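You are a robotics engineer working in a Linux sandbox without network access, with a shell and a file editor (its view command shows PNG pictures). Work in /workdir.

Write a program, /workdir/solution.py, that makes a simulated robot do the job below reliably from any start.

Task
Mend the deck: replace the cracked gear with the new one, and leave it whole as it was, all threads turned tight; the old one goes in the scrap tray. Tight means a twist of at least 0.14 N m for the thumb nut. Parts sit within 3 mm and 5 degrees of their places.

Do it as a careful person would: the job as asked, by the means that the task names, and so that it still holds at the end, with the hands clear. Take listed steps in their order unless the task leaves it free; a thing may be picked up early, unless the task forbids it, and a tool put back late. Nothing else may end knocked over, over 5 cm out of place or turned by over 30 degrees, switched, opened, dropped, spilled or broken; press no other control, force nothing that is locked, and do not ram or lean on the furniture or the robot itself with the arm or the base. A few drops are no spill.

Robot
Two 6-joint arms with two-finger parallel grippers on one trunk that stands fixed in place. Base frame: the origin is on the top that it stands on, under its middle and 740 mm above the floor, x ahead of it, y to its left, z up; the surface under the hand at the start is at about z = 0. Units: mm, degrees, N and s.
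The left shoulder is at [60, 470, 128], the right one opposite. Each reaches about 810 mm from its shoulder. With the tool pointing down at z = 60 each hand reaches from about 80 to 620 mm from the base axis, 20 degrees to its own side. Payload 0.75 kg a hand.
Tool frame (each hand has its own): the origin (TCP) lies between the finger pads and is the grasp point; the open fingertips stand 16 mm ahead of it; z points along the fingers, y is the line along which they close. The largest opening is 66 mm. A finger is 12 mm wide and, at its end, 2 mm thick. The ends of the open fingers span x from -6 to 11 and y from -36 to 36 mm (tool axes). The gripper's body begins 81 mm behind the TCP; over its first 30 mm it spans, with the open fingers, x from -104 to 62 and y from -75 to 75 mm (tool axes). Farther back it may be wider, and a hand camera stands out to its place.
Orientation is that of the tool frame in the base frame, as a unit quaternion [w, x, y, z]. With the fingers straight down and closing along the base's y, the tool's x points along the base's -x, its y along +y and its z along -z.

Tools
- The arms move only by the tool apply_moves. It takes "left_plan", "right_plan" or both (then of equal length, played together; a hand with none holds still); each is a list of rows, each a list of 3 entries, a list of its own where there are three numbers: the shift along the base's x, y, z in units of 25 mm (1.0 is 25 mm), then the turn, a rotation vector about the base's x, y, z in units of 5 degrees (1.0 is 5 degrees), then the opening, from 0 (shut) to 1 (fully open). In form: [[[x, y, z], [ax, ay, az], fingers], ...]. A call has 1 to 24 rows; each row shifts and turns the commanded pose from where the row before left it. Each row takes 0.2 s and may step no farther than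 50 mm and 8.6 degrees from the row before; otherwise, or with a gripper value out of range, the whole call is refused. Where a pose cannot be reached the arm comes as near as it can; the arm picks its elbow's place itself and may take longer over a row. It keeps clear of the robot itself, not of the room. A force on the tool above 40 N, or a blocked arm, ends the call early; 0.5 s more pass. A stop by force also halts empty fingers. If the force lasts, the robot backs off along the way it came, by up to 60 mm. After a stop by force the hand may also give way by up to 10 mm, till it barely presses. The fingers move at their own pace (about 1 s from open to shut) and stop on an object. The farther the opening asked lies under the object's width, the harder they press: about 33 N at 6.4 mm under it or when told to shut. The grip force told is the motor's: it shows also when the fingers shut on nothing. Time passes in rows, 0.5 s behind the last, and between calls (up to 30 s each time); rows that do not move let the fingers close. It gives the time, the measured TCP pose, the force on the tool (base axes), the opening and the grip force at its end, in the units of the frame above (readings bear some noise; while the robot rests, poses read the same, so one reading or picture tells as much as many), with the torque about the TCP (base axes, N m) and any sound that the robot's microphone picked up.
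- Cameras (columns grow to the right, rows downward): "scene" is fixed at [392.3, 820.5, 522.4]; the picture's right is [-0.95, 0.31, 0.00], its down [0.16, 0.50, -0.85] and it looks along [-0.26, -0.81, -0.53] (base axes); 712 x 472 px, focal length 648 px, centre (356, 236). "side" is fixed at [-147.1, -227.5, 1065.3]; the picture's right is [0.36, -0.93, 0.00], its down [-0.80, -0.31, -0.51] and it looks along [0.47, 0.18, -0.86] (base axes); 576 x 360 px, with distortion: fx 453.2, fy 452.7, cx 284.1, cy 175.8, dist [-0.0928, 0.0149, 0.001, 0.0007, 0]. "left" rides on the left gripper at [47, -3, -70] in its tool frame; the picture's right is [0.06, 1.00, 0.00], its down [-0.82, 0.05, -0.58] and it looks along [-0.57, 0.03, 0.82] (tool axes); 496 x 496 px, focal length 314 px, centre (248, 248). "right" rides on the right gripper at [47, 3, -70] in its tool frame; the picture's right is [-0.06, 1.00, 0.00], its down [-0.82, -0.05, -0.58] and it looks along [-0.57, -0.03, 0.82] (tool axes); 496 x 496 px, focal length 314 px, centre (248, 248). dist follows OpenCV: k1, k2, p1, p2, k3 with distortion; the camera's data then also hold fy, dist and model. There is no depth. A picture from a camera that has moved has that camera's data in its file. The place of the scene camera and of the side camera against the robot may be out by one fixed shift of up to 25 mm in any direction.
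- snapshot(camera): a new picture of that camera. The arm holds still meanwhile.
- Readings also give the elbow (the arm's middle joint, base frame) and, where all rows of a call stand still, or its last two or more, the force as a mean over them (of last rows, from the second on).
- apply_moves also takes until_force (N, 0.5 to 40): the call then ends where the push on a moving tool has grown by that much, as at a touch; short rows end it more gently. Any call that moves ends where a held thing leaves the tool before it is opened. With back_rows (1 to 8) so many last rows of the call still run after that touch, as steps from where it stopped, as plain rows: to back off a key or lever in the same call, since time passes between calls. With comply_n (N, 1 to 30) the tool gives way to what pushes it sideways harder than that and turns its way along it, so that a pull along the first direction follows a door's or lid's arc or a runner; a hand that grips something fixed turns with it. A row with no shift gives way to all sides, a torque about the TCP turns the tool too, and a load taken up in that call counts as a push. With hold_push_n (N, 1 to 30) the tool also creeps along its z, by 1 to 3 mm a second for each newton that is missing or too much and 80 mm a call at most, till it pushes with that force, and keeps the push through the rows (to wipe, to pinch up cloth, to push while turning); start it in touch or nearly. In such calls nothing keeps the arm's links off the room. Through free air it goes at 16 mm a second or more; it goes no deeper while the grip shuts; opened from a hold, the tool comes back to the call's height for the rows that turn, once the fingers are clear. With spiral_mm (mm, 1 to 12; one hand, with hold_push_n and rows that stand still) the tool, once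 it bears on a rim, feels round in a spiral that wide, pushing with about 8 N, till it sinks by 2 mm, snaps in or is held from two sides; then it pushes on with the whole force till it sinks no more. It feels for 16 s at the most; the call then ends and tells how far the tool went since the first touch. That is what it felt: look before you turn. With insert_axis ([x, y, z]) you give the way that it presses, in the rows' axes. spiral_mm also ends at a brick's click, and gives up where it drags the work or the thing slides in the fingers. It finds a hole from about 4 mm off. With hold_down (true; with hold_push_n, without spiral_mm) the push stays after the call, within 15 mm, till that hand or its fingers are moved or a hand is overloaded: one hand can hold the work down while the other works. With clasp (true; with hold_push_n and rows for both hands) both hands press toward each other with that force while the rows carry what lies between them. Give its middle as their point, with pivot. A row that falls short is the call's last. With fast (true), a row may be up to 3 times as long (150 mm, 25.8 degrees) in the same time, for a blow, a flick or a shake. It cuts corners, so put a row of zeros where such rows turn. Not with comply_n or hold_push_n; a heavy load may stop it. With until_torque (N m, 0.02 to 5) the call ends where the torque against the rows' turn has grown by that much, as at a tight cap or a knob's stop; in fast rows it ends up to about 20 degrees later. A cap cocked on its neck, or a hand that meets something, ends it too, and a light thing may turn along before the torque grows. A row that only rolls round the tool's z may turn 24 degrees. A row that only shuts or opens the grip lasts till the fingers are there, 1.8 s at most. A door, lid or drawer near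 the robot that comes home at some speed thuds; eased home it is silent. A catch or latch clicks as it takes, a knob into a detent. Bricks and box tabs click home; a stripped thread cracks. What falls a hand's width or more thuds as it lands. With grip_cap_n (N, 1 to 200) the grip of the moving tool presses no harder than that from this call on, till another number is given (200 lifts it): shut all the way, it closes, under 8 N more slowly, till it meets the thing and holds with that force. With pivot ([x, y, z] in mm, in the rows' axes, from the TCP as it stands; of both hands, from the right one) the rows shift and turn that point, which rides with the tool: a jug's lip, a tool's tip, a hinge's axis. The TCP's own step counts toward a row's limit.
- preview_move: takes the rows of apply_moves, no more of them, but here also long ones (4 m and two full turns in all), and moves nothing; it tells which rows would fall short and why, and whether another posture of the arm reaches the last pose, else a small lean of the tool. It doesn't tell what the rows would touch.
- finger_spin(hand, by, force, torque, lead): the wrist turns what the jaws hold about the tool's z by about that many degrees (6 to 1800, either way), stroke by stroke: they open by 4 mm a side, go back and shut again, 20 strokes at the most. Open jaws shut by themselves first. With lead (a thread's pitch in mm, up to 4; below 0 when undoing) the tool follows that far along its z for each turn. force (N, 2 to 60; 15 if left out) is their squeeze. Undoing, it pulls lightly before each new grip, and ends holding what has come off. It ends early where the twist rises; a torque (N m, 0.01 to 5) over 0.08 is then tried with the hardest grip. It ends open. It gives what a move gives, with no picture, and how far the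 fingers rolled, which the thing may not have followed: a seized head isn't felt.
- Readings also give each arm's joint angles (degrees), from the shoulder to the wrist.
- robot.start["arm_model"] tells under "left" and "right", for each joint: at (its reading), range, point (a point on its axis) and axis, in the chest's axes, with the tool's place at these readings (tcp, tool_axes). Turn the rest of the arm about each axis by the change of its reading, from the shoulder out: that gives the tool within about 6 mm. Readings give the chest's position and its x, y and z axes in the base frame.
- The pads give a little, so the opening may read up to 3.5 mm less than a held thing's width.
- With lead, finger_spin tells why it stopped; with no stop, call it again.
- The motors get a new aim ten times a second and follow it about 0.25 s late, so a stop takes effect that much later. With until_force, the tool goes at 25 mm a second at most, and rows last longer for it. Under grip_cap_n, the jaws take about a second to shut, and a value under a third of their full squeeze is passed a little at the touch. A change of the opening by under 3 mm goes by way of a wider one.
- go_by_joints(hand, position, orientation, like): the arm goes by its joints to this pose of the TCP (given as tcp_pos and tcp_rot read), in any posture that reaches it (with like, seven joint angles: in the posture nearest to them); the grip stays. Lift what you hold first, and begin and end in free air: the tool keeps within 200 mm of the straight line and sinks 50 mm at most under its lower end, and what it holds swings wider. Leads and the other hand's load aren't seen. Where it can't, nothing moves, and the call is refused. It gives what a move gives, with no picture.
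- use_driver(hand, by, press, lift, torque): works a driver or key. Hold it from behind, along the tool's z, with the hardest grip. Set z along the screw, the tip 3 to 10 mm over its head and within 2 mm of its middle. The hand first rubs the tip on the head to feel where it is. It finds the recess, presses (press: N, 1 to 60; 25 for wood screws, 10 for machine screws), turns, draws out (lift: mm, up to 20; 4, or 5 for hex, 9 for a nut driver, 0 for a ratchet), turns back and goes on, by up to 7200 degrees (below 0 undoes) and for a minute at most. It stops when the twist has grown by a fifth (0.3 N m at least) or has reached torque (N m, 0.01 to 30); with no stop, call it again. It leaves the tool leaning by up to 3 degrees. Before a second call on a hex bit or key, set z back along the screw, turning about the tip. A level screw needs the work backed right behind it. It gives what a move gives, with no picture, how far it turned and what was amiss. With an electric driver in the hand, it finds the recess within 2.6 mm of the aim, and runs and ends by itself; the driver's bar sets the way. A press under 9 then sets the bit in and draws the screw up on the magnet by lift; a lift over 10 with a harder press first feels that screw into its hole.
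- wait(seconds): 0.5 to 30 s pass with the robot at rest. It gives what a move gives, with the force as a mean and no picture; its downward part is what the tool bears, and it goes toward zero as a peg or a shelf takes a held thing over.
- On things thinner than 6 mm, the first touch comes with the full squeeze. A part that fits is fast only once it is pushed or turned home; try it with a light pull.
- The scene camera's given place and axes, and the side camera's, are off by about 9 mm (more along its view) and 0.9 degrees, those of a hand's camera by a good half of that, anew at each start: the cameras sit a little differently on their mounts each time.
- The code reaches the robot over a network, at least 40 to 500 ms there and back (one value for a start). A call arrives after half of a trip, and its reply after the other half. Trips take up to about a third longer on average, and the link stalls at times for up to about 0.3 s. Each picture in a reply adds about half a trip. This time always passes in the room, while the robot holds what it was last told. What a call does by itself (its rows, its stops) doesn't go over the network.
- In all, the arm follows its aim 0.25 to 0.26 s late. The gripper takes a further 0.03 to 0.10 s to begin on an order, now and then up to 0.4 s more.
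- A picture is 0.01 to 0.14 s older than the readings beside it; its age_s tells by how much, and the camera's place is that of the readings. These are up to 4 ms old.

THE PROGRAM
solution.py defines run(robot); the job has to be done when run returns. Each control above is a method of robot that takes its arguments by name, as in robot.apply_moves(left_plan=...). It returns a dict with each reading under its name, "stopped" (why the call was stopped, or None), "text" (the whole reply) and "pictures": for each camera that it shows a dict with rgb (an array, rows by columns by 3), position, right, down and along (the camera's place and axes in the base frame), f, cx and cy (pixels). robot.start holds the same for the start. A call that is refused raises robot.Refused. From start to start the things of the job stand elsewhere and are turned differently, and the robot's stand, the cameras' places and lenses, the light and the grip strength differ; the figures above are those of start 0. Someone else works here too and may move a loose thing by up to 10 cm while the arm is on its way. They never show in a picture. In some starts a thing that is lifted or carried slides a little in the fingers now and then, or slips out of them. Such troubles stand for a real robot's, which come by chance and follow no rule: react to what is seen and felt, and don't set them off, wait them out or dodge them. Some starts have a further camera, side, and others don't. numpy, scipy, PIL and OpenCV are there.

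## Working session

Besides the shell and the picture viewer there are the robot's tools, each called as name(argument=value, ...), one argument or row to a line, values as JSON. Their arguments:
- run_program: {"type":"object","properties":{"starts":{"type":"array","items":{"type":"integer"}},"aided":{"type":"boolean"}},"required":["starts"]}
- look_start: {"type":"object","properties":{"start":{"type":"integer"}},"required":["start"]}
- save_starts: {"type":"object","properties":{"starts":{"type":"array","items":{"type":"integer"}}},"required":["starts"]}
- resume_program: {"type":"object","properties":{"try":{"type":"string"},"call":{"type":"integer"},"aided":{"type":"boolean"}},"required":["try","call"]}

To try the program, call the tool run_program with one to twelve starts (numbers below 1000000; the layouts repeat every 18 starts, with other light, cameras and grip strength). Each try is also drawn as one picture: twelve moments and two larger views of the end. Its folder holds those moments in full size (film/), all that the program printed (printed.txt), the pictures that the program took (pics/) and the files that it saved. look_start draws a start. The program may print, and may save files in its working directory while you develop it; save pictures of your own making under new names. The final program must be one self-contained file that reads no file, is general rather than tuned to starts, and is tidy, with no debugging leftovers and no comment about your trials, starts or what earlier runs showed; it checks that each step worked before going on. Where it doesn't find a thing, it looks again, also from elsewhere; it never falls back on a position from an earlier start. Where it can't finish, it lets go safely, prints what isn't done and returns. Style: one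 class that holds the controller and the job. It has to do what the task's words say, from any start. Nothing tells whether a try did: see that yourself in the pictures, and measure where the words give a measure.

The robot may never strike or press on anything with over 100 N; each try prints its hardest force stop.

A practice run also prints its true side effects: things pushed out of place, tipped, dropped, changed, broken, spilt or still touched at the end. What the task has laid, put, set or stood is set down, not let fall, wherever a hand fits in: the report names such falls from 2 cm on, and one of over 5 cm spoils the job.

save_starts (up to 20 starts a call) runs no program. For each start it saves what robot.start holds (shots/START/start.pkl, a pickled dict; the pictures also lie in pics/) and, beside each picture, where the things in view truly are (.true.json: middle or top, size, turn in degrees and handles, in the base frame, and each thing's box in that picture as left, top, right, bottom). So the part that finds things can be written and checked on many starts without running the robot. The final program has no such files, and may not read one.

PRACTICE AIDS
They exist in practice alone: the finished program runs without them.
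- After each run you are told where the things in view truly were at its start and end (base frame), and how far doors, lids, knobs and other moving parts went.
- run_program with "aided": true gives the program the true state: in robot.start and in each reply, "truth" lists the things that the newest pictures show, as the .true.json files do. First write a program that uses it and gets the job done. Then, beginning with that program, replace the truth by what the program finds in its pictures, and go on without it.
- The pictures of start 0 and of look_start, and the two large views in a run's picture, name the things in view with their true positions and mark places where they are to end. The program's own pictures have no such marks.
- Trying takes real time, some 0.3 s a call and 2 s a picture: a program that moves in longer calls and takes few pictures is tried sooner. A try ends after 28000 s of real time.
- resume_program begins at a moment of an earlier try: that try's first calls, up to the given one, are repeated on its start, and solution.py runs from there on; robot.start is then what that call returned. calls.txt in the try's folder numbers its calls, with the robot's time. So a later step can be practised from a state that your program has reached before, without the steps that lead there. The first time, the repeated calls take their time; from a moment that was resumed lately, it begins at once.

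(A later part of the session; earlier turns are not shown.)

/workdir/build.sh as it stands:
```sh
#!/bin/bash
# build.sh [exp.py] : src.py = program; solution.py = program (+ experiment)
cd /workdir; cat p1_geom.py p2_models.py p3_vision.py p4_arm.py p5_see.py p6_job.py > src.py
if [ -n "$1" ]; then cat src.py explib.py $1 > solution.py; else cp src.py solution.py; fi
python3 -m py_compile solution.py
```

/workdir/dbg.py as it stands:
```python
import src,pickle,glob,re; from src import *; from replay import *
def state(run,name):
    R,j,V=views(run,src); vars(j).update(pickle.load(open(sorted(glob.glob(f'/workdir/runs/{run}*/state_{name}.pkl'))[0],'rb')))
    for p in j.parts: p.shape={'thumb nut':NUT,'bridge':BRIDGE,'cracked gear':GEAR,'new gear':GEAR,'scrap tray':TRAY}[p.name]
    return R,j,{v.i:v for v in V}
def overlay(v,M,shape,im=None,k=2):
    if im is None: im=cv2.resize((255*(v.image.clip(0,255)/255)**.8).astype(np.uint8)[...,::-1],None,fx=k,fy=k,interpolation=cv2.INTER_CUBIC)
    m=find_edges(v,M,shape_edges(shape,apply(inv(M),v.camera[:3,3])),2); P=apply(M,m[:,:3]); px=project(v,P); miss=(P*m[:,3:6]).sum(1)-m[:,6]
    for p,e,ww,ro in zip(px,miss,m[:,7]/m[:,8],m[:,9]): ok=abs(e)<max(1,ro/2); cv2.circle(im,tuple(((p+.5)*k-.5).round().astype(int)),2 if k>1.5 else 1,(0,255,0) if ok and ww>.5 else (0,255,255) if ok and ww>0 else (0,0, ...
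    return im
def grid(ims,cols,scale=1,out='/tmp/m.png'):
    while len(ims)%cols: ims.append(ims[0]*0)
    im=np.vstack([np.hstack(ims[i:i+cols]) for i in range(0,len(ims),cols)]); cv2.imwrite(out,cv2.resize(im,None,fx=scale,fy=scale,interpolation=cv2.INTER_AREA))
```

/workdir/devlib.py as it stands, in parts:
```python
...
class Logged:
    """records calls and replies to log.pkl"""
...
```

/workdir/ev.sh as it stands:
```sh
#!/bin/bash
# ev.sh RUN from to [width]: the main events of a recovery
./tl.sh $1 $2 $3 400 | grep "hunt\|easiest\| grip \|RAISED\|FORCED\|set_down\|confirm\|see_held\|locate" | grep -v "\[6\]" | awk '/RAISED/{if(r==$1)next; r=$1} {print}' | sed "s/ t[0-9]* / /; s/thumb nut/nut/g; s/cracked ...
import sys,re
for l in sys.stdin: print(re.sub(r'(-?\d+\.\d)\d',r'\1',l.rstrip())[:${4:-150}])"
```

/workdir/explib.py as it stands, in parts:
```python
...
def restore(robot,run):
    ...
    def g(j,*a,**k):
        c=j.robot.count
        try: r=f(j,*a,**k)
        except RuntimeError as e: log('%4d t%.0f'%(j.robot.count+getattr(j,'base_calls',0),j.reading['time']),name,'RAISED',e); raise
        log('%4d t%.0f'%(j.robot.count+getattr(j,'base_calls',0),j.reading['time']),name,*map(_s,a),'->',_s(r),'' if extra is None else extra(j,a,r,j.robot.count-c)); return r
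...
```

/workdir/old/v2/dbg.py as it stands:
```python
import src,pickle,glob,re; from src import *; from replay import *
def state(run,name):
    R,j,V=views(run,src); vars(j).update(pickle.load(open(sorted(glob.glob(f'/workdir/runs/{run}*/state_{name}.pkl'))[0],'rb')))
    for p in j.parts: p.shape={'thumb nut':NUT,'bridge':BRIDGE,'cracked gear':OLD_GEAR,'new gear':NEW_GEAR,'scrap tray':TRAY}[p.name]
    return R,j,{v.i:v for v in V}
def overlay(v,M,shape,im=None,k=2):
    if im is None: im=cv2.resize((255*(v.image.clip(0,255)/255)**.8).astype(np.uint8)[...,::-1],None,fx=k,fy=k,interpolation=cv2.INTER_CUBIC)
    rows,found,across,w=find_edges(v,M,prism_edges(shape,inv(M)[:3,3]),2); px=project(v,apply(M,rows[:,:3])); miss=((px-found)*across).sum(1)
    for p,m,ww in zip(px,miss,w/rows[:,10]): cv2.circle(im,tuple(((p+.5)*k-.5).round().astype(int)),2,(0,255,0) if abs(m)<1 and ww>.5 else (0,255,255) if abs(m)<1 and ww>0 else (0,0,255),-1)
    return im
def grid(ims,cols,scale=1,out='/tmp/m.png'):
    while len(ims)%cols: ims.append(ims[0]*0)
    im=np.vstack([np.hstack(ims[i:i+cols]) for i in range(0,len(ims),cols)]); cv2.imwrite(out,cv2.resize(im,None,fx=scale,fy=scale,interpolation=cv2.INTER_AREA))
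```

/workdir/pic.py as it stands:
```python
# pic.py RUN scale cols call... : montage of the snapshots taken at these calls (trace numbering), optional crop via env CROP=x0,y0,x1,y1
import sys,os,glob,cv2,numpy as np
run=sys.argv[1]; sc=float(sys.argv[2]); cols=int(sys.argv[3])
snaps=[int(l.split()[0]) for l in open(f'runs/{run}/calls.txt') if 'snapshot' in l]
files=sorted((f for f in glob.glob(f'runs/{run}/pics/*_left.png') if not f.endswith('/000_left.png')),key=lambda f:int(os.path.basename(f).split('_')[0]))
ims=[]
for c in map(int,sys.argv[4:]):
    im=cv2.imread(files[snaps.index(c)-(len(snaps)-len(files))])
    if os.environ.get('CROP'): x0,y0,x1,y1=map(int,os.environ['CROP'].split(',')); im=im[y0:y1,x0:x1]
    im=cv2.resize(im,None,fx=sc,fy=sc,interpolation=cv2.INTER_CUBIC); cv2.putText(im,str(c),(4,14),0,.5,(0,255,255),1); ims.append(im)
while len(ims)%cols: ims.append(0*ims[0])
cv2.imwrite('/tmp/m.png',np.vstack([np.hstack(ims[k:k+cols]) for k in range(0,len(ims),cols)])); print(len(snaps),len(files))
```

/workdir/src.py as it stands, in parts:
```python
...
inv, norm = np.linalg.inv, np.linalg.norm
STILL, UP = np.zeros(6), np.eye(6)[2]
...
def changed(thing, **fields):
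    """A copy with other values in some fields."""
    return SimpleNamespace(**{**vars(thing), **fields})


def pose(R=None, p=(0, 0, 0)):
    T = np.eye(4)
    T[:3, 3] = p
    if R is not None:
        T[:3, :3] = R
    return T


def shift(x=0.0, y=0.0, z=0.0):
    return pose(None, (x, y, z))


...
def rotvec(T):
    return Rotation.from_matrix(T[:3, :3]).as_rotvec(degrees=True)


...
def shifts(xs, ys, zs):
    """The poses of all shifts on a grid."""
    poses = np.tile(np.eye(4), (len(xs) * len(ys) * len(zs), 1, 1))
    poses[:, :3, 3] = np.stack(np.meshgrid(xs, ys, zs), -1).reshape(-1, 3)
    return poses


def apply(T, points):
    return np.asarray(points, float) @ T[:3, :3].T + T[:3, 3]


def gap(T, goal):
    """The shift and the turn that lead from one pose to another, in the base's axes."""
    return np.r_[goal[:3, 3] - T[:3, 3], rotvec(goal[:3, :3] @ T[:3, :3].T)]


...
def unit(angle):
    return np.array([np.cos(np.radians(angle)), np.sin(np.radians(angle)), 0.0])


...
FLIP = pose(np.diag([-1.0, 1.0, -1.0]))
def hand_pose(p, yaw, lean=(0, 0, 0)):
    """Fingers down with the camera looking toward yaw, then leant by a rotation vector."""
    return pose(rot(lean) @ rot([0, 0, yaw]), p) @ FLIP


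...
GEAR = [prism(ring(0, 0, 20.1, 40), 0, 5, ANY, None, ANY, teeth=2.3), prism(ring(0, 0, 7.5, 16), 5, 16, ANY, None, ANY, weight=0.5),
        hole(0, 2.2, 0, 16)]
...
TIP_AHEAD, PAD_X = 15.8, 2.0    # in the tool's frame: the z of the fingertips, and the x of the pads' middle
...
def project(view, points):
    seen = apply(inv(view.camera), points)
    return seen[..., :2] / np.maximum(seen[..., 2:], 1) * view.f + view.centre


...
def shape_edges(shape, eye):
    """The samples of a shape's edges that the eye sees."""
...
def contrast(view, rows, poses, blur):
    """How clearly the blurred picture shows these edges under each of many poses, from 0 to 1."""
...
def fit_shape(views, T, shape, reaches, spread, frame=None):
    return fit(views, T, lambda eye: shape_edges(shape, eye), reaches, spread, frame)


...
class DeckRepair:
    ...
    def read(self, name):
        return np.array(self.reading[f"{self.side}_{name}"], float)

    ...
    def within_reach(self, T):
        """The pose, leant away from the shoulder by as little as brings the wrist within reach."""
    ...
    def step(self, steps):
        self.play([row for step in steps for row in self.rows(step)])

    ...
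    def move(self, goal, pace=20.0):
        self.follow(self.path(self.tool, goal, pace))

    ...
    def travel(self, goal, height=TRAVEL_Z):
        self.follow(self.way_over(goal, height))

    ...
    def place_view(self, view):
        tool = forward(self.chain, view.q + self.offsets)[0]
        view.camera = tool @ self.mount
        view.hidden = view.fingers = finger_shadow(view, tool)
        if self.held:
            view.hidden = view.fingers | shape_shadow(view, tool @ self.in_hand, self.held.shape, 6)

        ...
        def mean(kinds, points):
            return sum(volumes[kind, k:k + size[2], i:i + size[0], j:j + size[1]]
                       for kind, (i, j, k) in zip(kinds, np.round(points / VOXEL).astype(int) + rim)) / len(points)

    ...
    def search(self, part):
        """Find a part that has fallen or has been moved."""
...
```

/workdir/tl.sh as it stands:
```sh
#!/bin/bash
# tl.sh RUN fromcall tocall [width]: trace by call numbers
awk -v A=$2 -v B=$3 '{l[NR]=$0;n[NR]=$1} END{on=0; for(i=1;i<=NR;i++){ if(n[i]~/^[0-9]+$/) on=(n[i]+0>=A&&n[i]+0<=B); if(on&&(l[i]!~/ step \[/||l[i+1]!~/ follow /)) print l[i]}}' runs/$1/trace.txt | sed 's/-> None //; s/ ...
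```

View /tmp/m.png

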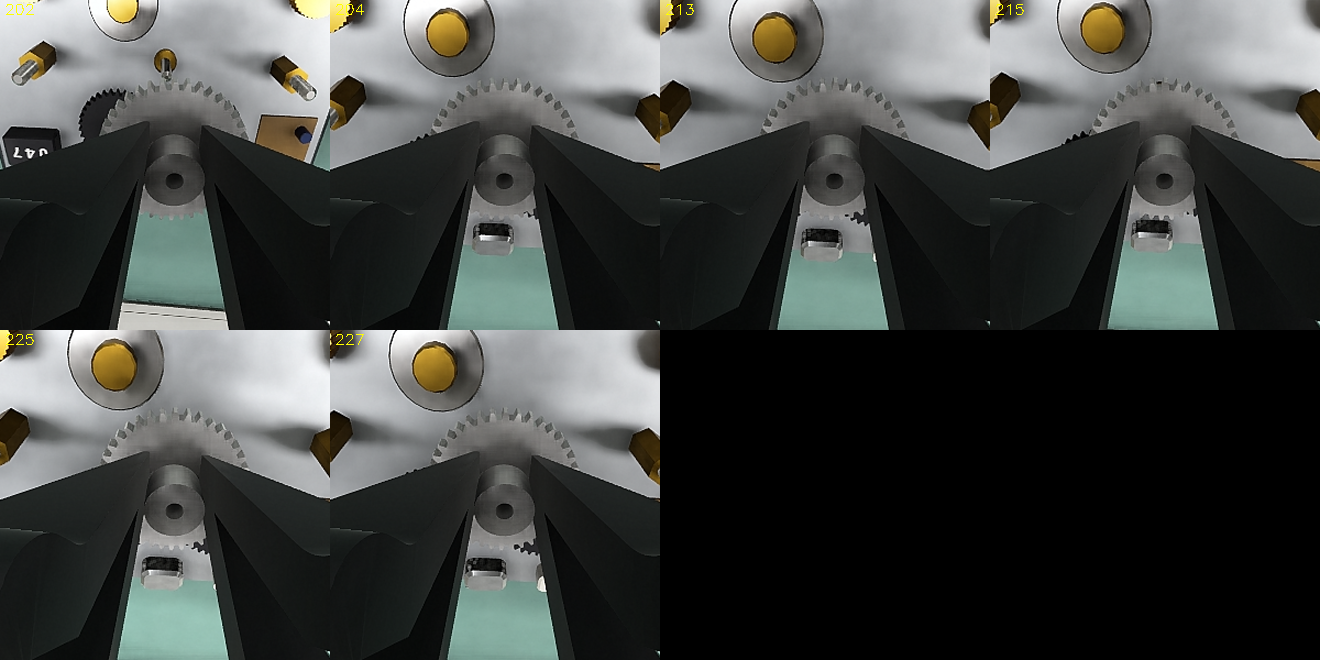

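```bash
cd /workdir && ./ev.sh 034_start57 205 337 170 | head -30; ./ev.sh 034_start61 320 365 170 | head -14; CROP=98,60,398,360 python3 pic.py 034_start57 1.1 4 $(grep snapshot runs/034_start57/calls.txt | awk '$1>=260 && $1<=277 {print $1}' | tail -4)
```

```text
 205 grip new gear [395.5 100.8 -2.2 0.0 0. -0.3] [396.0 98.8 19.2 -75.3] 13.7 [ -1.7 -0. -22.1 -0.0 -0.3 -0. ] F[-1.6, 2.2, 4.1] w13.6
FORCED DROP new gear
 207 insert RAISED the new gear slipped out of the fingers
 222 hunt new gear [386.7 97.7 46.4] 90 -> q0.6 n169 merit 0.6 at [395.8 93.3 8.0] tilt 0 [('gear', [403, 104, 8], 127, 0)]
 222 easiest new gear [4320] cost 0.8 w 13.7 at [396.3 91.4 21.5] yaw -73 lean [-0. -0. 0.]
 225 locate new gear [395.8 93.3 0.0 0. -0. 0.3] -> [395.4 96.1 -0.6 0.0 0. 0.8]
 227 locate new gear [395.4 96.1 -0.6 0.0 0. 0.8] -> [395.6 95.6 -1.1 0.0 0.0 0.7 ]
 236 grip new gear [395.6 95.6 -1.1 0.0 0.0 0.7 ] [396.2 93.6 20.3 -72.5 ] 13.7 [ -3.3 -0. -21.2 -0.0 0.2 0. ] F[0.2, -1.5, 8.8] w13.8
 238 step RAISED the new gear slipped out of the fingers
 253 hunt new gear [346.8 91.4 79.3] 90 -> q0.6 n166 merit 0.6 at [396.4 96.0 8.1] tilt 0 [('gear', [403, 106, 8], 121, 0)]
 253 easiest new gear [4320] cost 0.7 w 13.7 at [397.1 94.1 21.6] yaw -70 lean [ 0. -0. -0.]
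 256 locate new gear [396.4 96.0 0.1 0. 0. -3.0] -> [396.4 97.3 -2.9 0.0 0.0 -2.9]
 258 locate new gear [396.4 97.3 -2.9 0.0 0.0 -2.9] -> [396.5 96.8 -3.1 0.0 0. -3.1 ]
 269 grip new gear [396.5 96.8 -3.1 0.0 0. -3.1 ] [397.1 94.9 18.3 -70.4] 13.7 [ -4.2 0. -20.9 0.0 0.5 -0. ] F[2, -1.1, 3.6] w13.6
 272 see_held -> False [ -4.2 0. -20.9 0.0 0.5 -0. ]
 272 insert RAISED the new gear isn't seen in the fingers
 274 easiest new gear [72] cost 0.0 w 13.7 at [218.0 196.5 21. ] yaw -60 lean [ 0.0 -0.5 -0. ]
 276 see_held -> False [ -4.2 0. -20.9 0.0 0.5 -0. ]
 276 easiest new gear [72] cost 0.0 w 13.7 at [310.1 56.5 21. ] yaw -59 lean [ 0.0 -0.5 -0. ]
 278 see_held -> True [ 3.9 0.2 -20.3 0.0 -44.7 -0.0]
 283 easiest new gear [72] cost 1.5 w 13.7 at [119.9 205.7 24.6] yaw -121 lean [ 0.0 30. -0. ]
 285 see_held -> True [ 3.7 0.2 -20.4 0.0 -44.1 -0.0]
 286 easiest new gear [72] cost 0.0 w 13.7 at [308.4 153.8 24.4] yaw -52 lean [ 0.0 30. -0. ]
 288 see_held -> True [ 3.4 0.2 -20.5 0.0 -42.7 -0.0]
 293 set_down [308.4 153.8 24.4 -51.7] [304. 160. 0. 0. 0. 0.]
 305 hunt new gear [302.8 160.7 5.6] 90 -> q0.8 n212 merit 0.8 at [298.0 165.1 8.4] tilt 0 [('gear', [303, 173, 8], 142, 0)]
 305 easiest new gear [4320] cost 0.1 w 13.7 at [299.1 163.5 21.9] yaw -56 lean [-0. 0. -0.]
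 308 locate new gear [298.0 165.1 0.4 -0. -0. 3.9] -> [297.2 166.0 -2.7 0. 0.0 4.0]
 310 locate new gear [297.2 166.0 -2.7 0. 0.0 4.0] -> [297.6 165.4 -2.8 0.0 0.0 4.1]
 316 grip new gear [297.6 165.4 -2.8 0.0 0.0 4.1] [298.7 163.7 18.6 -55.4] 13.7 [ -6.2 -0. -20.6 -0.0 0.5 0. ] F[0.1, 0.9, 8.9] w13.8
 324 hunt nut [172.2 113.7 58.4] 90 -> q0.8 n215 merit 0.7 at [163.4 127.1 39.0] tilt 90 [[163, 130, 40], -153, 90), [217, 19, 36], 118, 0)]
 327 easiest nut [900] cost 39.7 w 18.8 at [161.3 131.0 47.6 ] yaw -62 lean [ -0. -30. 0.]
 330 locate nut [166.2 121.8 39.0 -78.8 -43.4 -1.6] -> [166.2 121.2 39.8 -78.9 -43.1 -1.9]
 332 locate nut [166.2 121.2 39.8 -78.9 -43.1 -1.9] -> [166.0 121.5 39.9 -78.7 -43.5 -1.5]
 339 grip nut [166.0 121.5 39.9 -78.7 -43.5 -1.5] [161.1 130.7 48.5 -62.0] 18.8 [ 4.6 -0.0 -12.5 -0.1 -60. -0.0] F[-0.3, 0.1, 3.3] w18.7
 342 easiest nut [72] cost 3.5 w 18.8 at [ 89.9 120.9 16.0] yaw 171 lean [-0.0 30. 0. ]
 344 see_held -> True [ 4.9 0.1 -13.2 -0.0 -59.5 -0.0]
 350 set_down [ 89.9 120.9 16.0 170.8] [ 96. 120. 0. 0. 0. 0.]
 358 hunt nut [ 96.1 120.2 8.2] 90 -> q0.9 n229 merit 0.9 at [ 89.6 123.5 5.3] tilt 0 [[89, 126, 6], -3, 0), [217, 19, 36], 118, 0)]
 358 easiest nut [2160] cost 0.4 w 18.8 at [ 90.2 121.6 15.8] yaw -73 lean [-0. 0. -0.]
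 361 locate nut [ 89.6 123.5 -0.6 0. -0. -0.1]
 361 pick_up RAISED the nut was lost from sight
116 116
```

View /tmp/m.png

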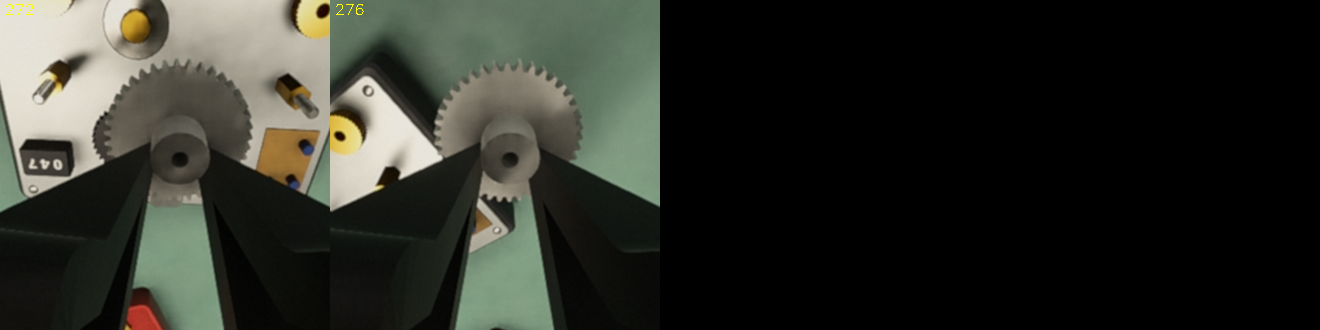

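```bash
cd /workdir && cat > an75.py <<'E'
from dbg import *
np.set_printoptions(precision=1,suppress=True)
ims=[]
for run,st,c,xz in (('034_start57','t03',272,(4.2,20.9)),('034_start57','t03',276,(4.2,20.9)),('034_start58','t01',202,(1.5,20))):
    R,j,V=state(run,st); j.held=j.new_gear; j.in_hand=shift(xz[0],0,xz[1])@FLIP; v=V[c]; j.place_view(v)
    view=changed(v,camera=j.mount,hidden=v.fingers); pads=shift(z=TIP_AHEAD-4)
    edges=shape_edges(GEAR,apply(inv(j.in_hand),j.mount[:3,3]))
    G=shifts([0],[0],np.arange(-5,10,.5))@j.in_hand; g=G[contrast(view,edges,G,1.5).argmax()]
    for sx in (0.06,3):
        f=fit_shape([view],g,GEAR,(4,3,2,2),(.3,2,.5,sx,.3,3),pads); print(c,g[:3,3],f.pose[:3,3],rotvec(FLIP@f.pose),'%.2f'%f.quality)
        p=project(view,f.pose[:3,3]).astype(int)*2; ims.append(overlay(view,f.pose,GEAR)[p[1]-160:p[1]+200,p[0]-180:p[0]+180])
    G=shifts(np.arange(-6,6.1,.5),[0],np.arange(-5,10,.5))@j.in_hand; g=G[contrast(view,edges,G,1.5).argmax()]
    f=fit_shape([view],g,GEAR,(4,3,2,2),(.3,2,.5,2,.3,3),pads); print(c,g[:3,3],f.pose[:3,3],rotvec(FLIP@f.pose),'%.2f'%f.quality)
    p=project(view,f.pose[:3,3]).astype(int)*2; ims.append(overlay(view,f.pose,GEAR)[p[1]-160:p[1]+200,p[0]-180:p[0]+180])
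grid(ims,3)
E
python3 an75.py
```

```text
272 [ 4.2  0.  30.4] [ 4.   0.  30.7] [-0.  -0.6 -0. ] 0.42
272 [ 4.2  0.  30.4] [ 3.7  0.2 31.2] [ 0.  -0.6 -0. ] 0.39
272 [ 9.7  0.  20.4] [ 9.3  0.1 21.6] [ 0.   0.6 -0. ] 0.89
276 [ 4.2  0.  30.4] [ 3.9  0.1 30.3] [-0. -1. -0.] 0.28
276 [ 4.2  0.  30.4] [ 3.7  0.1 30.5] [ 0.  -1.1 -0. ] 0.31
276 [ 9.7  0.  20.4] [ 9.4  0.  21.6] [ 0.   1.2 -0. ] 0.65
202 [ 1.5  0.  15. ] [ 1.6 -0.1 15. ] [-0.   2.3  0. ] 0.61
202 [ 1.5  0.  15. ] [ 2.  -0.1 14.5] [0.  2.5 0. ] 0.60
202 [-1.   0.  18.5] [-1.6  0.1 19.6] [-0.   0.7  0. ] 0.87
```

View /tmp/m.png

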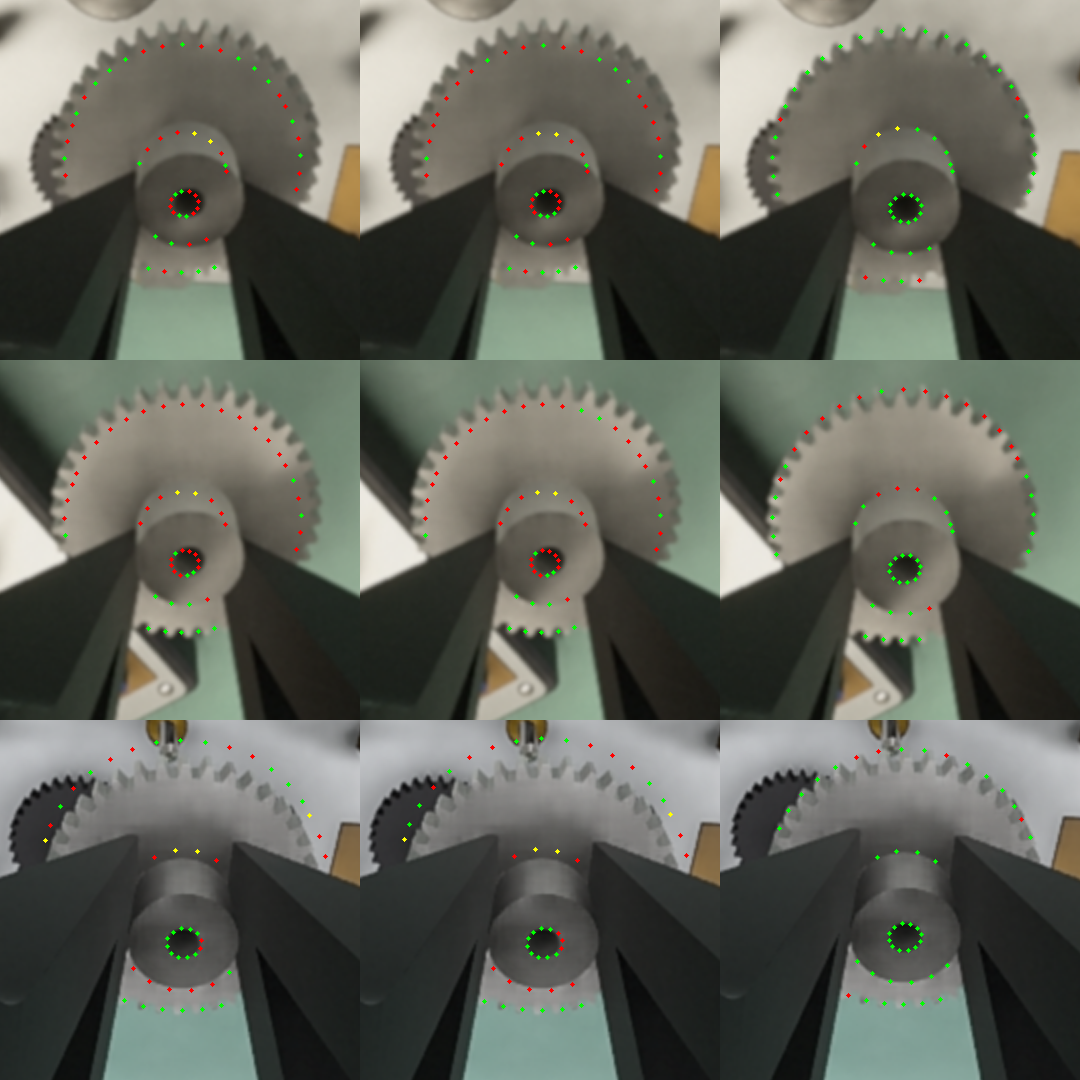

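```bash
cd /workdir && ./tl.sh 034_start57 256 270 150 | sed 's/Tz[^ ]* //' ; ./tl.sh 034_start58 187 199 150 | sed 's/Tz[^ ]* //'; cat > an76.py <<'E'
import glob,re,numpy as np,collections
rows=[]
for f in sorted(glob.glob('runs/02[89]*/trace.txt')+glob.glob('runs/03*/trace.txt')):
    for l in open(f):
        m=re.search(r' settle \[([^\]]*)\] ([\d.]+) .* n(\d+) miss',l)
        if m:
            p=np.array(m.group(1).split(),float); rows.append((np.hypot(p[0]-60,p[1]-470),p[2],float(m.group(2)),int(m.group(3))))
rows=np.array(rows)
for lo,hi in ((100,250),(250,350),(350,420),(420,470),(470,520),(520,700)):
    o=[]
    for tol in (0.4,0.7,1.0,1.2):
        s=rows[(rows[:,0]>=lo)&(rows[:,0]<hi)&(rows[:,2]==tol)][:,3]
        o.append('tol%.1f n=%d mean %.1f >=7: %d'%(tol,len(s),s.mean() if len(s) else 0,(s>=7).sum()))
    print(lo,hi,' | '.join(o))
E
python3 an76.py
```

```text
 256 t464 locate ns new gear [396.48 96.01 0.14 0. 0. -3.02] -> [396.48 97.32 -2.91 0.01 0.01 -2.97] 
 257 t465 follow [2] to [397.16 95.43 26.59 -70.32] miss [ 1.74 -0.83 6.46 -0.73 -0.52 -0.03] F[0.4, -0.8, 3.0] w28.0
 258 t465 locate ns new gear [396.48 97.32 -2.91 0.01 0.01 -2.97] -> [396.5 96.86 -3.16 0.02 0. -3.1 ] 
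 259 t467 step [5] [397.65 96.84 20.12] F[0.1, 0.0, 2.3] w28.0
 260 t469 step [5] [398.74 95.71 20.09] F[0.3, -1.4, 6.6] w27.9
 261 t470 step [5] [398.56 95.67 20.18] F[0.2, -1.2, 1.0] w28.0
 262 t472 step [5] [398.27 96.25 19.98] F[1.0, -0.7, 6.1] w27.9
 263 t473 step [5] [396.57 96.13 20.34] F[2.0, -2.4, 0.1] w28.0
 264 t475 step [5] [396.14 94.29 20.01] F[1.7, -3.1, 5.2] w27.9
 265 t476 step [5] [396.03 94.42 20.37] F[1.3, -1.9, 0.4] w28.0
 265 t476 settle [397.17 94.97 22.34 -70.45] 1.00 1.50 1.50 n7 miss [ 1.14 0.55 1.97 0.13 -0.27 0.08]
 266 t478 step [3] [396.08 94.47 20.13] F[1.4, -1.7, 3.6] w27.9
 267 t479 step [3] [396.37 94.1 20.14] F[0.6, -1.0, 4.5] w27.9
 268 t480 step [3] [396.83 93.82 20.32] F[0.7, -0.8, 6.1] w27.9
 269 t481 set_fingers 0 [398.49 94.67 20.53]F[2.0, -1.1, 3.6] w13.6 g33.3
 269 t481 grip new gear [396.5 96.86 -3.16 0.02 0. -3.1 ] [397.17 94.97 18.34 -70.45] 13.70 [ -4.25 0. -20.96 0.05 0.58 -0. ] F[2.0, -1.1, 3.6] 
 270 t483 follow [3] to [398.49 94.67 35.53 -70.32] miss [ 2.17 -2.36 10.62 -1.01 -0.9 0.04] F[0.0, -0.3, -1.7] w13.6
 270 t483 pick_up new gear 
 187 t355 locate ns new gear [364.94 -31.14 -0.29 0.02 0.01 -4.56] -> [365.14 -31.36 -0.63 0.06 0.01 -4.97] 
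 188 t357 step [5] [365.16 -34.77 26.91] F[0.5, -1.4, 1.2] w27.6
 189 t359 step [5] [364.19 -32.32 19.2 ] F[0.1, -0.1, 1.7] w27.6
 190 t360 step [5] [364.47 -32.68 19.24] F[3.0, -4.2, 4.7] w27.6
 191 t362 step [5] [365.76 -34.11 28.04] F[-2.5, 5.1, -0.6] w27.6
 192 t364 step [5] [366.14 -34.77 28.33] F[1.5, -1.1, 0.1] w27.6
 193 t365 step [5] [364.73 -32.33 18.96] F[2.7, -4.7, 4.8] w27.6
 194 t367 step [5] [366.04 -34.3 29.79] F[0.3, -1.6, 2.2] w27.6
 195 t368 step [5] [364.88 -32.62 20.6 ] F[1.8, -2.5, -0.3] w27.6
 196 t370 step [5] [365.1 -32.51 19.41] F[2.3, -4.9, 2.3] w27.6
 197 t372 step [5] [365.52 -32.96 24.28] F[2.0, -3.4, 0.1] w27.6
 197 t372 settle [365.49 -33.35 24.87 -79.97] 1.00 1.50 1.50 n10 miss [-0.03 -0.39 0.59 0.17 0.1 0.15]
 198 t373 step [3] [364.89 -32.15 19.26] F[3.1, -4.9, 1.4] w27.6
 199 t374 set_fingers 0 [364.65 -32.93 19.38]F[3.0, -5.5, 3.0] w13.6 g32.8
 199 t374 grip new gear [365.14 -31.36 -0.63 0.06 0.01 -4.97] [365.49 -33.35 20.87 -79.97] 13.70 [ -1.52 0. -20. 0. 0.24 -0. ] F[3.0, -5.5, 3.0] Tz0.0
100 250 tol0.4 n=34 mean 3.7 >=7: 3 | tol0.7 n=31 mean 1.3 >=7: 0 | tol1.0 n=35 mean 1.4 >=7: 0 | tol1.2 n=83 mean 0.9 >=7: 0
250 350 tol0.4 n=35 mean 3.9 >=7: 1 | tol0.7 n=35 mean 1.7 >=7: 0 | tol1.0 n=81 mean 1.9 >=7: 0 | tol1.2 n=149 mean 1.2 >=7: 0
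350 420 tol0.4 n=46 mean 5.1 >=7: 16 | tol0.7 n=41 mean 3.0 >=7: 2 | tol1.0 n=58 mean 2.4 >=7: 1 | tol1.2 n=116 mean 1.1 >=7: 0
420 470 tol0.4 n=33 mean 5.5 >=7: 11 | tol0.7 n=33 mean 2.3 >=7: 0 | tol1.0 n=30 mean 2.6 >=7: 2 | tol1.2 n=125 mean 1.7 >=7: 0
470 520 tol0.4 n=14 mean 5.9 >=7: 7 | tol0.7 n=14 mean 2.9 >=7: 2 | tol1.0 n=26 mean 2.8 >=7: 2 | tol1.2 n=81 mean 1.8 >=7: 0
520 700 tol0.4 n=7 mean 6.7 >=7: 5 | tol0.7 n=11 mean 3.7 >=7: 0 | tol1.0 n=19 mean 3.8 >=7: 4 | tol1.2 n=24 mean 2.0 >=7: 0
```

```bash
cd /workdir && cat > an77.py <<'E'
import glob,re,numpy as np,collections
np.set_printoptions(precision=1,suppress=True)
rows=[]
for f in sorted(glob.glob('runs/02[89]*/trace.txt')+glob.glob('runs/03*/trace.txt')):
    L=open(f).read().split('\n'); F=[]
    for i,l in enumerate(L):
        m=re.search(r' follow \[(\d+)\] -> None to \[([^\]]*)\] miss \[([^\]]*)\] F\[([^\]]*)\]',l)
        if m: F.append((i,np.array(m.group(2).split(),float),np.array(m.group(3).split(),float),float(m.group(4).split(',')[2])))
        if ' pick_up ' in l and 'RAISED' not in l and len(F)>=4:
            (_,a,ma,_),(_,b,mb,_),(_,c,mc,fc),(_,d,md,_)=F[-4:]
            rows.append((np.hypot(c[0]-60,c[1]-470),ma[2],mb[2],mc[2],md[2],fc,c[2]))
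rows=np.array(rows)
for lo,hi in ((100,250),(250,350),(350,420),(420,470),(470,520),(520,700)):
    s=rows[(rows[:,0]>=lo)&(rows[:,0]<hi)]
    print(lo,hi,len(s),'mean',s[:,1:5].mean(0),'sd',s[:,1:5].std(0),'max',s[:,1:5].max(0),'touch',(s[:,5]>3).sum())
E
python3 an77.py
```

```text
100 250 34 mean [-0.5  0.8  1.3  1.2] sd [1.8 1.2 1.  1.3] max [1.9 3.6 3.1 3.6] touch 0
250 350 79 mean [-0.6  0.3  1.2  2.9] sd [1.3 1.7 1.3 1.8] max [3.7 5.7 6.2 8.2] touch 0
350 420 58 mean [-0.5 -0.5  1.5  4.8] sd [2.3 1.6 1.9 2.3] max [ 6.8  3.6  8.4 11.5] touch 0
420 470 30 mean [ 0.1 -0.8  2.1  7. ] sd [2.4 2.6 2.8 2.4] max [ 7.8  6.8  8.5 11.4] touch 1
470 520 26 mean [ 2.7 -2.2  1.   7.5] sd [4.4 2.6 2.  1.8] max [11.   6.2  6.5 10.6] touch 0
520 700 15 mean [0.9 0.5 2.2 8.2] sd [4.7 4.9 3.7 3.9] max [11.8 11.1  7.6 14.8] touch 1
```

```bash
cd /workdir && cat > exp18.py <<'E'
def run(robot):
    j=restore(Logged(robot),RUN); rng=np.random.default_rng(1); j.opening=30
    def settle(goal,hop,down,across=0.5,height=1.0):
        goal=j.within_reach(goal); low=0
        for k in range(12):
            miss=gap(j.tool,goal); low=max(low,miss[2]*(k>0))
            if max(norm(miss[:2])/across,abs(miss[2])/height,norm(miss[3:5])/0.8,abs(miss[5])/3)<1+k**2/80: break
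            j.step([miss*(0.8 if k<2 else 0.6)+hop*UP,STILL]+[-hop/down*UP]*down+[STILL])
        return k,round(low,1)
    for r in (330,440,510,580):
        for name,hop,down in (('A',8,2),('B',.03*r,4),('C',.042*r,5)):
            out=[]
            for n in range(5):
                b=-68+rng.uniform(-3,3); goal=hand_pose([*(j.shoulder+(r+rng.uniform(-8,8))*unit(b))[:2],105],b+rng.uniform(-40,40))
                j.travel(goal,140); j.move(shift(z=5)@goal,12); out.append(settle(goal,hop,down))
            print(r,name,'hops',[o[0] for o in out],'low',[float(o[1]) for o in out])
E
sed -i "1i RUN='034_start57'" exp18.py; ./build.sh exp18.py
```

```text
(no output)
```

resume_program(
  try="034_start57",
  call=24,
  aided=true,
)

```text
start 57: the program ran to its end; ended at 780 s after 408 calls; force stops 0; side effects: none; picture: runs/035_start57/film.png
truly, at the start (base frame, mm): tape deck middle [198.0, 75.0, 34.0], turned -108.0 degrees; reel hub middle [220.0, 90.0, 41.0], turned -108.0 degrees; reel hub middle [206.0, 50.0, 41.0], turned -108.0 degrees; gear middle [403.0, 110.0, 8.0], turned 114.0 degrees; gear bridge middle [185.0, 80.0, 55.0], turned -108.0 degrees; thumb nut middle [201.0, 129.0, 65.0], turned -108.0 degrees; thumb nut middle [168.0, 30.0, 65.0], turned -108.0 degrees; cracked gear middle [185.0, 80.0, 41.0], turned -108.0 degrees; scrap tray top [392.0, -32.0, 4.0], turned 3.0 degrees; scrap tray middle [392.0, -32.0, 10.0], turned 3.0 degrees; leaflet middle [602.0, 61.0, 133.0], turned -98.0 degrees; top frame middle [346.0, -265.0, 13.0], turned -92.0 degrees; switch board middle [346.0, -385.0, 6.0], turned -87.0 degrees
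truly, at the end (base frame, mm): tape deck middle [198.0, 75.0, 34.0], turned -108.0 degrees; reel hub middle [220.0, 90.0, 41.0], turned -108.0 degrees; reel hub middle [206.0, 50.0, 41.0], turned -108.0 degrees; gear middle [403.0, 110.0, 8.0], turned 114.0 degrees; gear bridge middle [185.0, 80.0, 55.0], turned -108.0 degrees; thumb nut middle [201.0, 129.0, 65.0], turned -108.0 degrees; thumb nut middle [168.0, 30.0, 65.0], turned -108.0 degrees; cracked gear middle [185.0, 80.0, 41.0], turned -108.0 degrees; scrap tray top [392.0, -32.0, 4.0], turned 3.0 degrees; scrap tray middle [392.0, -32.0, 10.0], turned 3.0 degrees; top frame middle [346.0, -265.0, 13.0], turned -92.0 degrees; keypad case middle [346.0, -510.0, 13.0], turned -90.0 degrees; switch board middle [346.0, -385.0, 6.0], turned -87.0 degrees; leaflet middle [602.0, 61.0, 133.0], turned -98.0 degrees; leaflet middle [615.0, -405.0, 133.0], turned -90.0 degrees
330 A hops [1, 2, 5, 2, 5] low [0.2, 0.0, 0.5, 0.4, 1.3]
330 B hops [1, 5, 3, 5, 3] low [0.0, 1.2, 0.0, 1.0, 0.2]
330 C hops [3, 8, 5, 3, 6] low [0.9, 2.0, 0.5, 1.0, 0.8]
440 A hops [4, 3, 2, 10, 2] low [0.2, 0.0, 0.1, 3.5, 0.0]
440 B hops [2, 5, 6, 2, 6] low [0.0, 1.7, 1.4, 0.0, 1.0]
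440 C hops [8, 3, 8, 2, 8] low [0.7, 0.7, 1.6, 0.0, 2.8]
510 A hops [5, 3, 1, 4, 3] low [4.4, 0.1, 0.0, 0.0, 0.0]
510 B hops [4, 7, 3, 2, 4] low [0.0, 3.5, 0.2, 0.0, 2.3]
510 C hops [3, 4, 6, 2, 7] low [1.2, 0.1, 2.2, 0.0, 3.5]
580 A hops [10, 11, 8, 3, 11] low [8.5, 10.4, 7.8, 0.6, 4.9]
580 B hops [6, 5, 5, 8, 2] low [16.6, 10.3, 10.9, 11.8, 4.0]
580 C hops [4, 7, 9, 5, 5] low [11.4, 16.2, 13.1, 15.3, 8.9]
```

```bash
cd /workdir; cat > exp18.py <<'E'
RUN='034_start57'
def run(robot):
    global WRIST_REACH
    j=restore(Logged(robot),RUN); rng=np.random.default_rng(1); j.opening=30
    def settle(goal,across=1.0,height=1.5):
        goal=j.within_reach(goal); low=0
        for k in range(12):
            miss=gap(j.tool,goal); low=max(low,miss[2])
            if max(norm(miss[:2])/across,abs(miss[2])/height,norm(miss[3:5])/0.8,abs(miss[5])/3)<1+k**2/80: break
            j.step([miss*(0.8 if k<2 else 0.6)+8*UP,STILL,-4*UP,-4*UP,STILL])
        return k,round(low,1)
    for WRIST_REACH in (596,586,576,562):
        out=[]
        for n in range(8):
            b=-68+rng.uniform(-2,2); goal=j.within_reach(hand_pose([*(j.shoulder+(590+rng.uniform(-8,8))*unit(b))[:2],45],b+rng.uniform(-20,20)))
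            j.travel(goal@shift(z=-40)); j.move(goal@shift(z=-36)); j.move(goal@shift(z=-4)); out.append(settle(goal))
        print(WRIST_REACH,'hops',[o[0] for o in out],'low',[float(o[1]) for o in out],'elbow %.0f'%j.q[2])
E
./build.sh exp18.py
```

```text
(no output)
```

resume_program(
  try="034_start57",
  call=24,
  aided=true,
)

```text
start 57: the program ran to its end; ended at 359 s after 210 calls; force stops 0; side effects: none; picture: runs/036_start57/film.png
truly, at the start (base frame, mm): tape deck middle [198.0, 75.0, 34.0], turned -108.0 degrees; reel hub middle [220.0, 90.0, 41.0], turned -108.0 degrees; reel hub middle [206.0, 50.0, 41.0], turned -108.0 degrees; gear middle [403.0, 110.0, 8.0], turned 114.0 degrees; gear bridge middle [185.0, 80.0, 55.0], turned -108.0 degrees; thumb nut middle [201.0, 129.0, 65.0], turned -108.0 degrees; thumb nut middle [168.0, 30.0, 65.0], turned -108.0 degrees; cracked gear middle [185.0, 80.0, 41.0], turned -108.0 degrees; scrap tray top [392.0, -32.0, 4.0], turned 3.0 degrees; scrap tray middle [392.0, -32.0, 10.0], turned 3.0 degrees; leaflet middle [602.0, 61.0, 133.0], turned -98.0 degrees; top frame middle [346.0, -265.0, 13.0], turned -92.0 degrees; switch board middle [346.0, -385.0, 6.0], turned -87.0 degrees
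truly, at the end (base frame, mm): tape deck middle [198.0, 75.0, 34.0], turned -108.0 degrees; reel hub middle [220.0, 90.0, 41.0], turned -108.0 degrees; reel hub middle [206.0, 50.0, 41.0], turned -108.0 degrees; gear middle [403.0, 110.0, 8.0], turned 114.0 degrees; gear bridge middle [185.0, 80.0, 55.0], turned -108.0 degrees; thumb nut middle [201.0, 129.0, 65.0], turned -108.0 degrees; thumb nut middle [168.0, 30.0, 65.0], turned -108.0 degrees; cracked gear middle [185.0, 80.0, 41.0], turned -108.0 degrees; scrap tray top [392.0, -32.0, 4.0], turned 3.0 degrees; scrap tray middle [392.0, -32.0, 10.0], turned 3.0 degrees; top frame middle [346.0, -265.0, 13.0], turned -92.0 degrees; keypad case middle [346.0, -510.0, 13.0], turned -90.0 degrees; switch board middle [346.0, -385.0, 6.0], turned -87.0 degrees; leaflet middle [602.0, 61.0, 133.0], turned -98.0 degrees; leaflet middle [615.0, -405.0, 133.0], turned -90.0 degrees
596 hops [2, 1, 5, 6, 1, 8, 1, 5] low [2.8, 0.5, 7.5, 9.7, 0.5, 8.9, 0.0, 8.4] elbow 32
586 hops [1, 1, 8, 6, 1, 3, 6, 3] low [0.0, 0.9, 5.1, 9.5, 0.0, 0.7, 5.7, 3.3] elbow 40
576 hops [2, 2, 1, 1, 6, 2, 4, 6] low [0.0, 1.0, 0.3, 0.0, 3.0, 0.2, 2.4, 2.9] elbow 47
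562 hops [2, 3, 2, 3, 6, 2, 6, 7] low [1.2, 0.0, 0.0, 0.0, 2.2, 1.2, 2.4, 4.3] elbow 55
```

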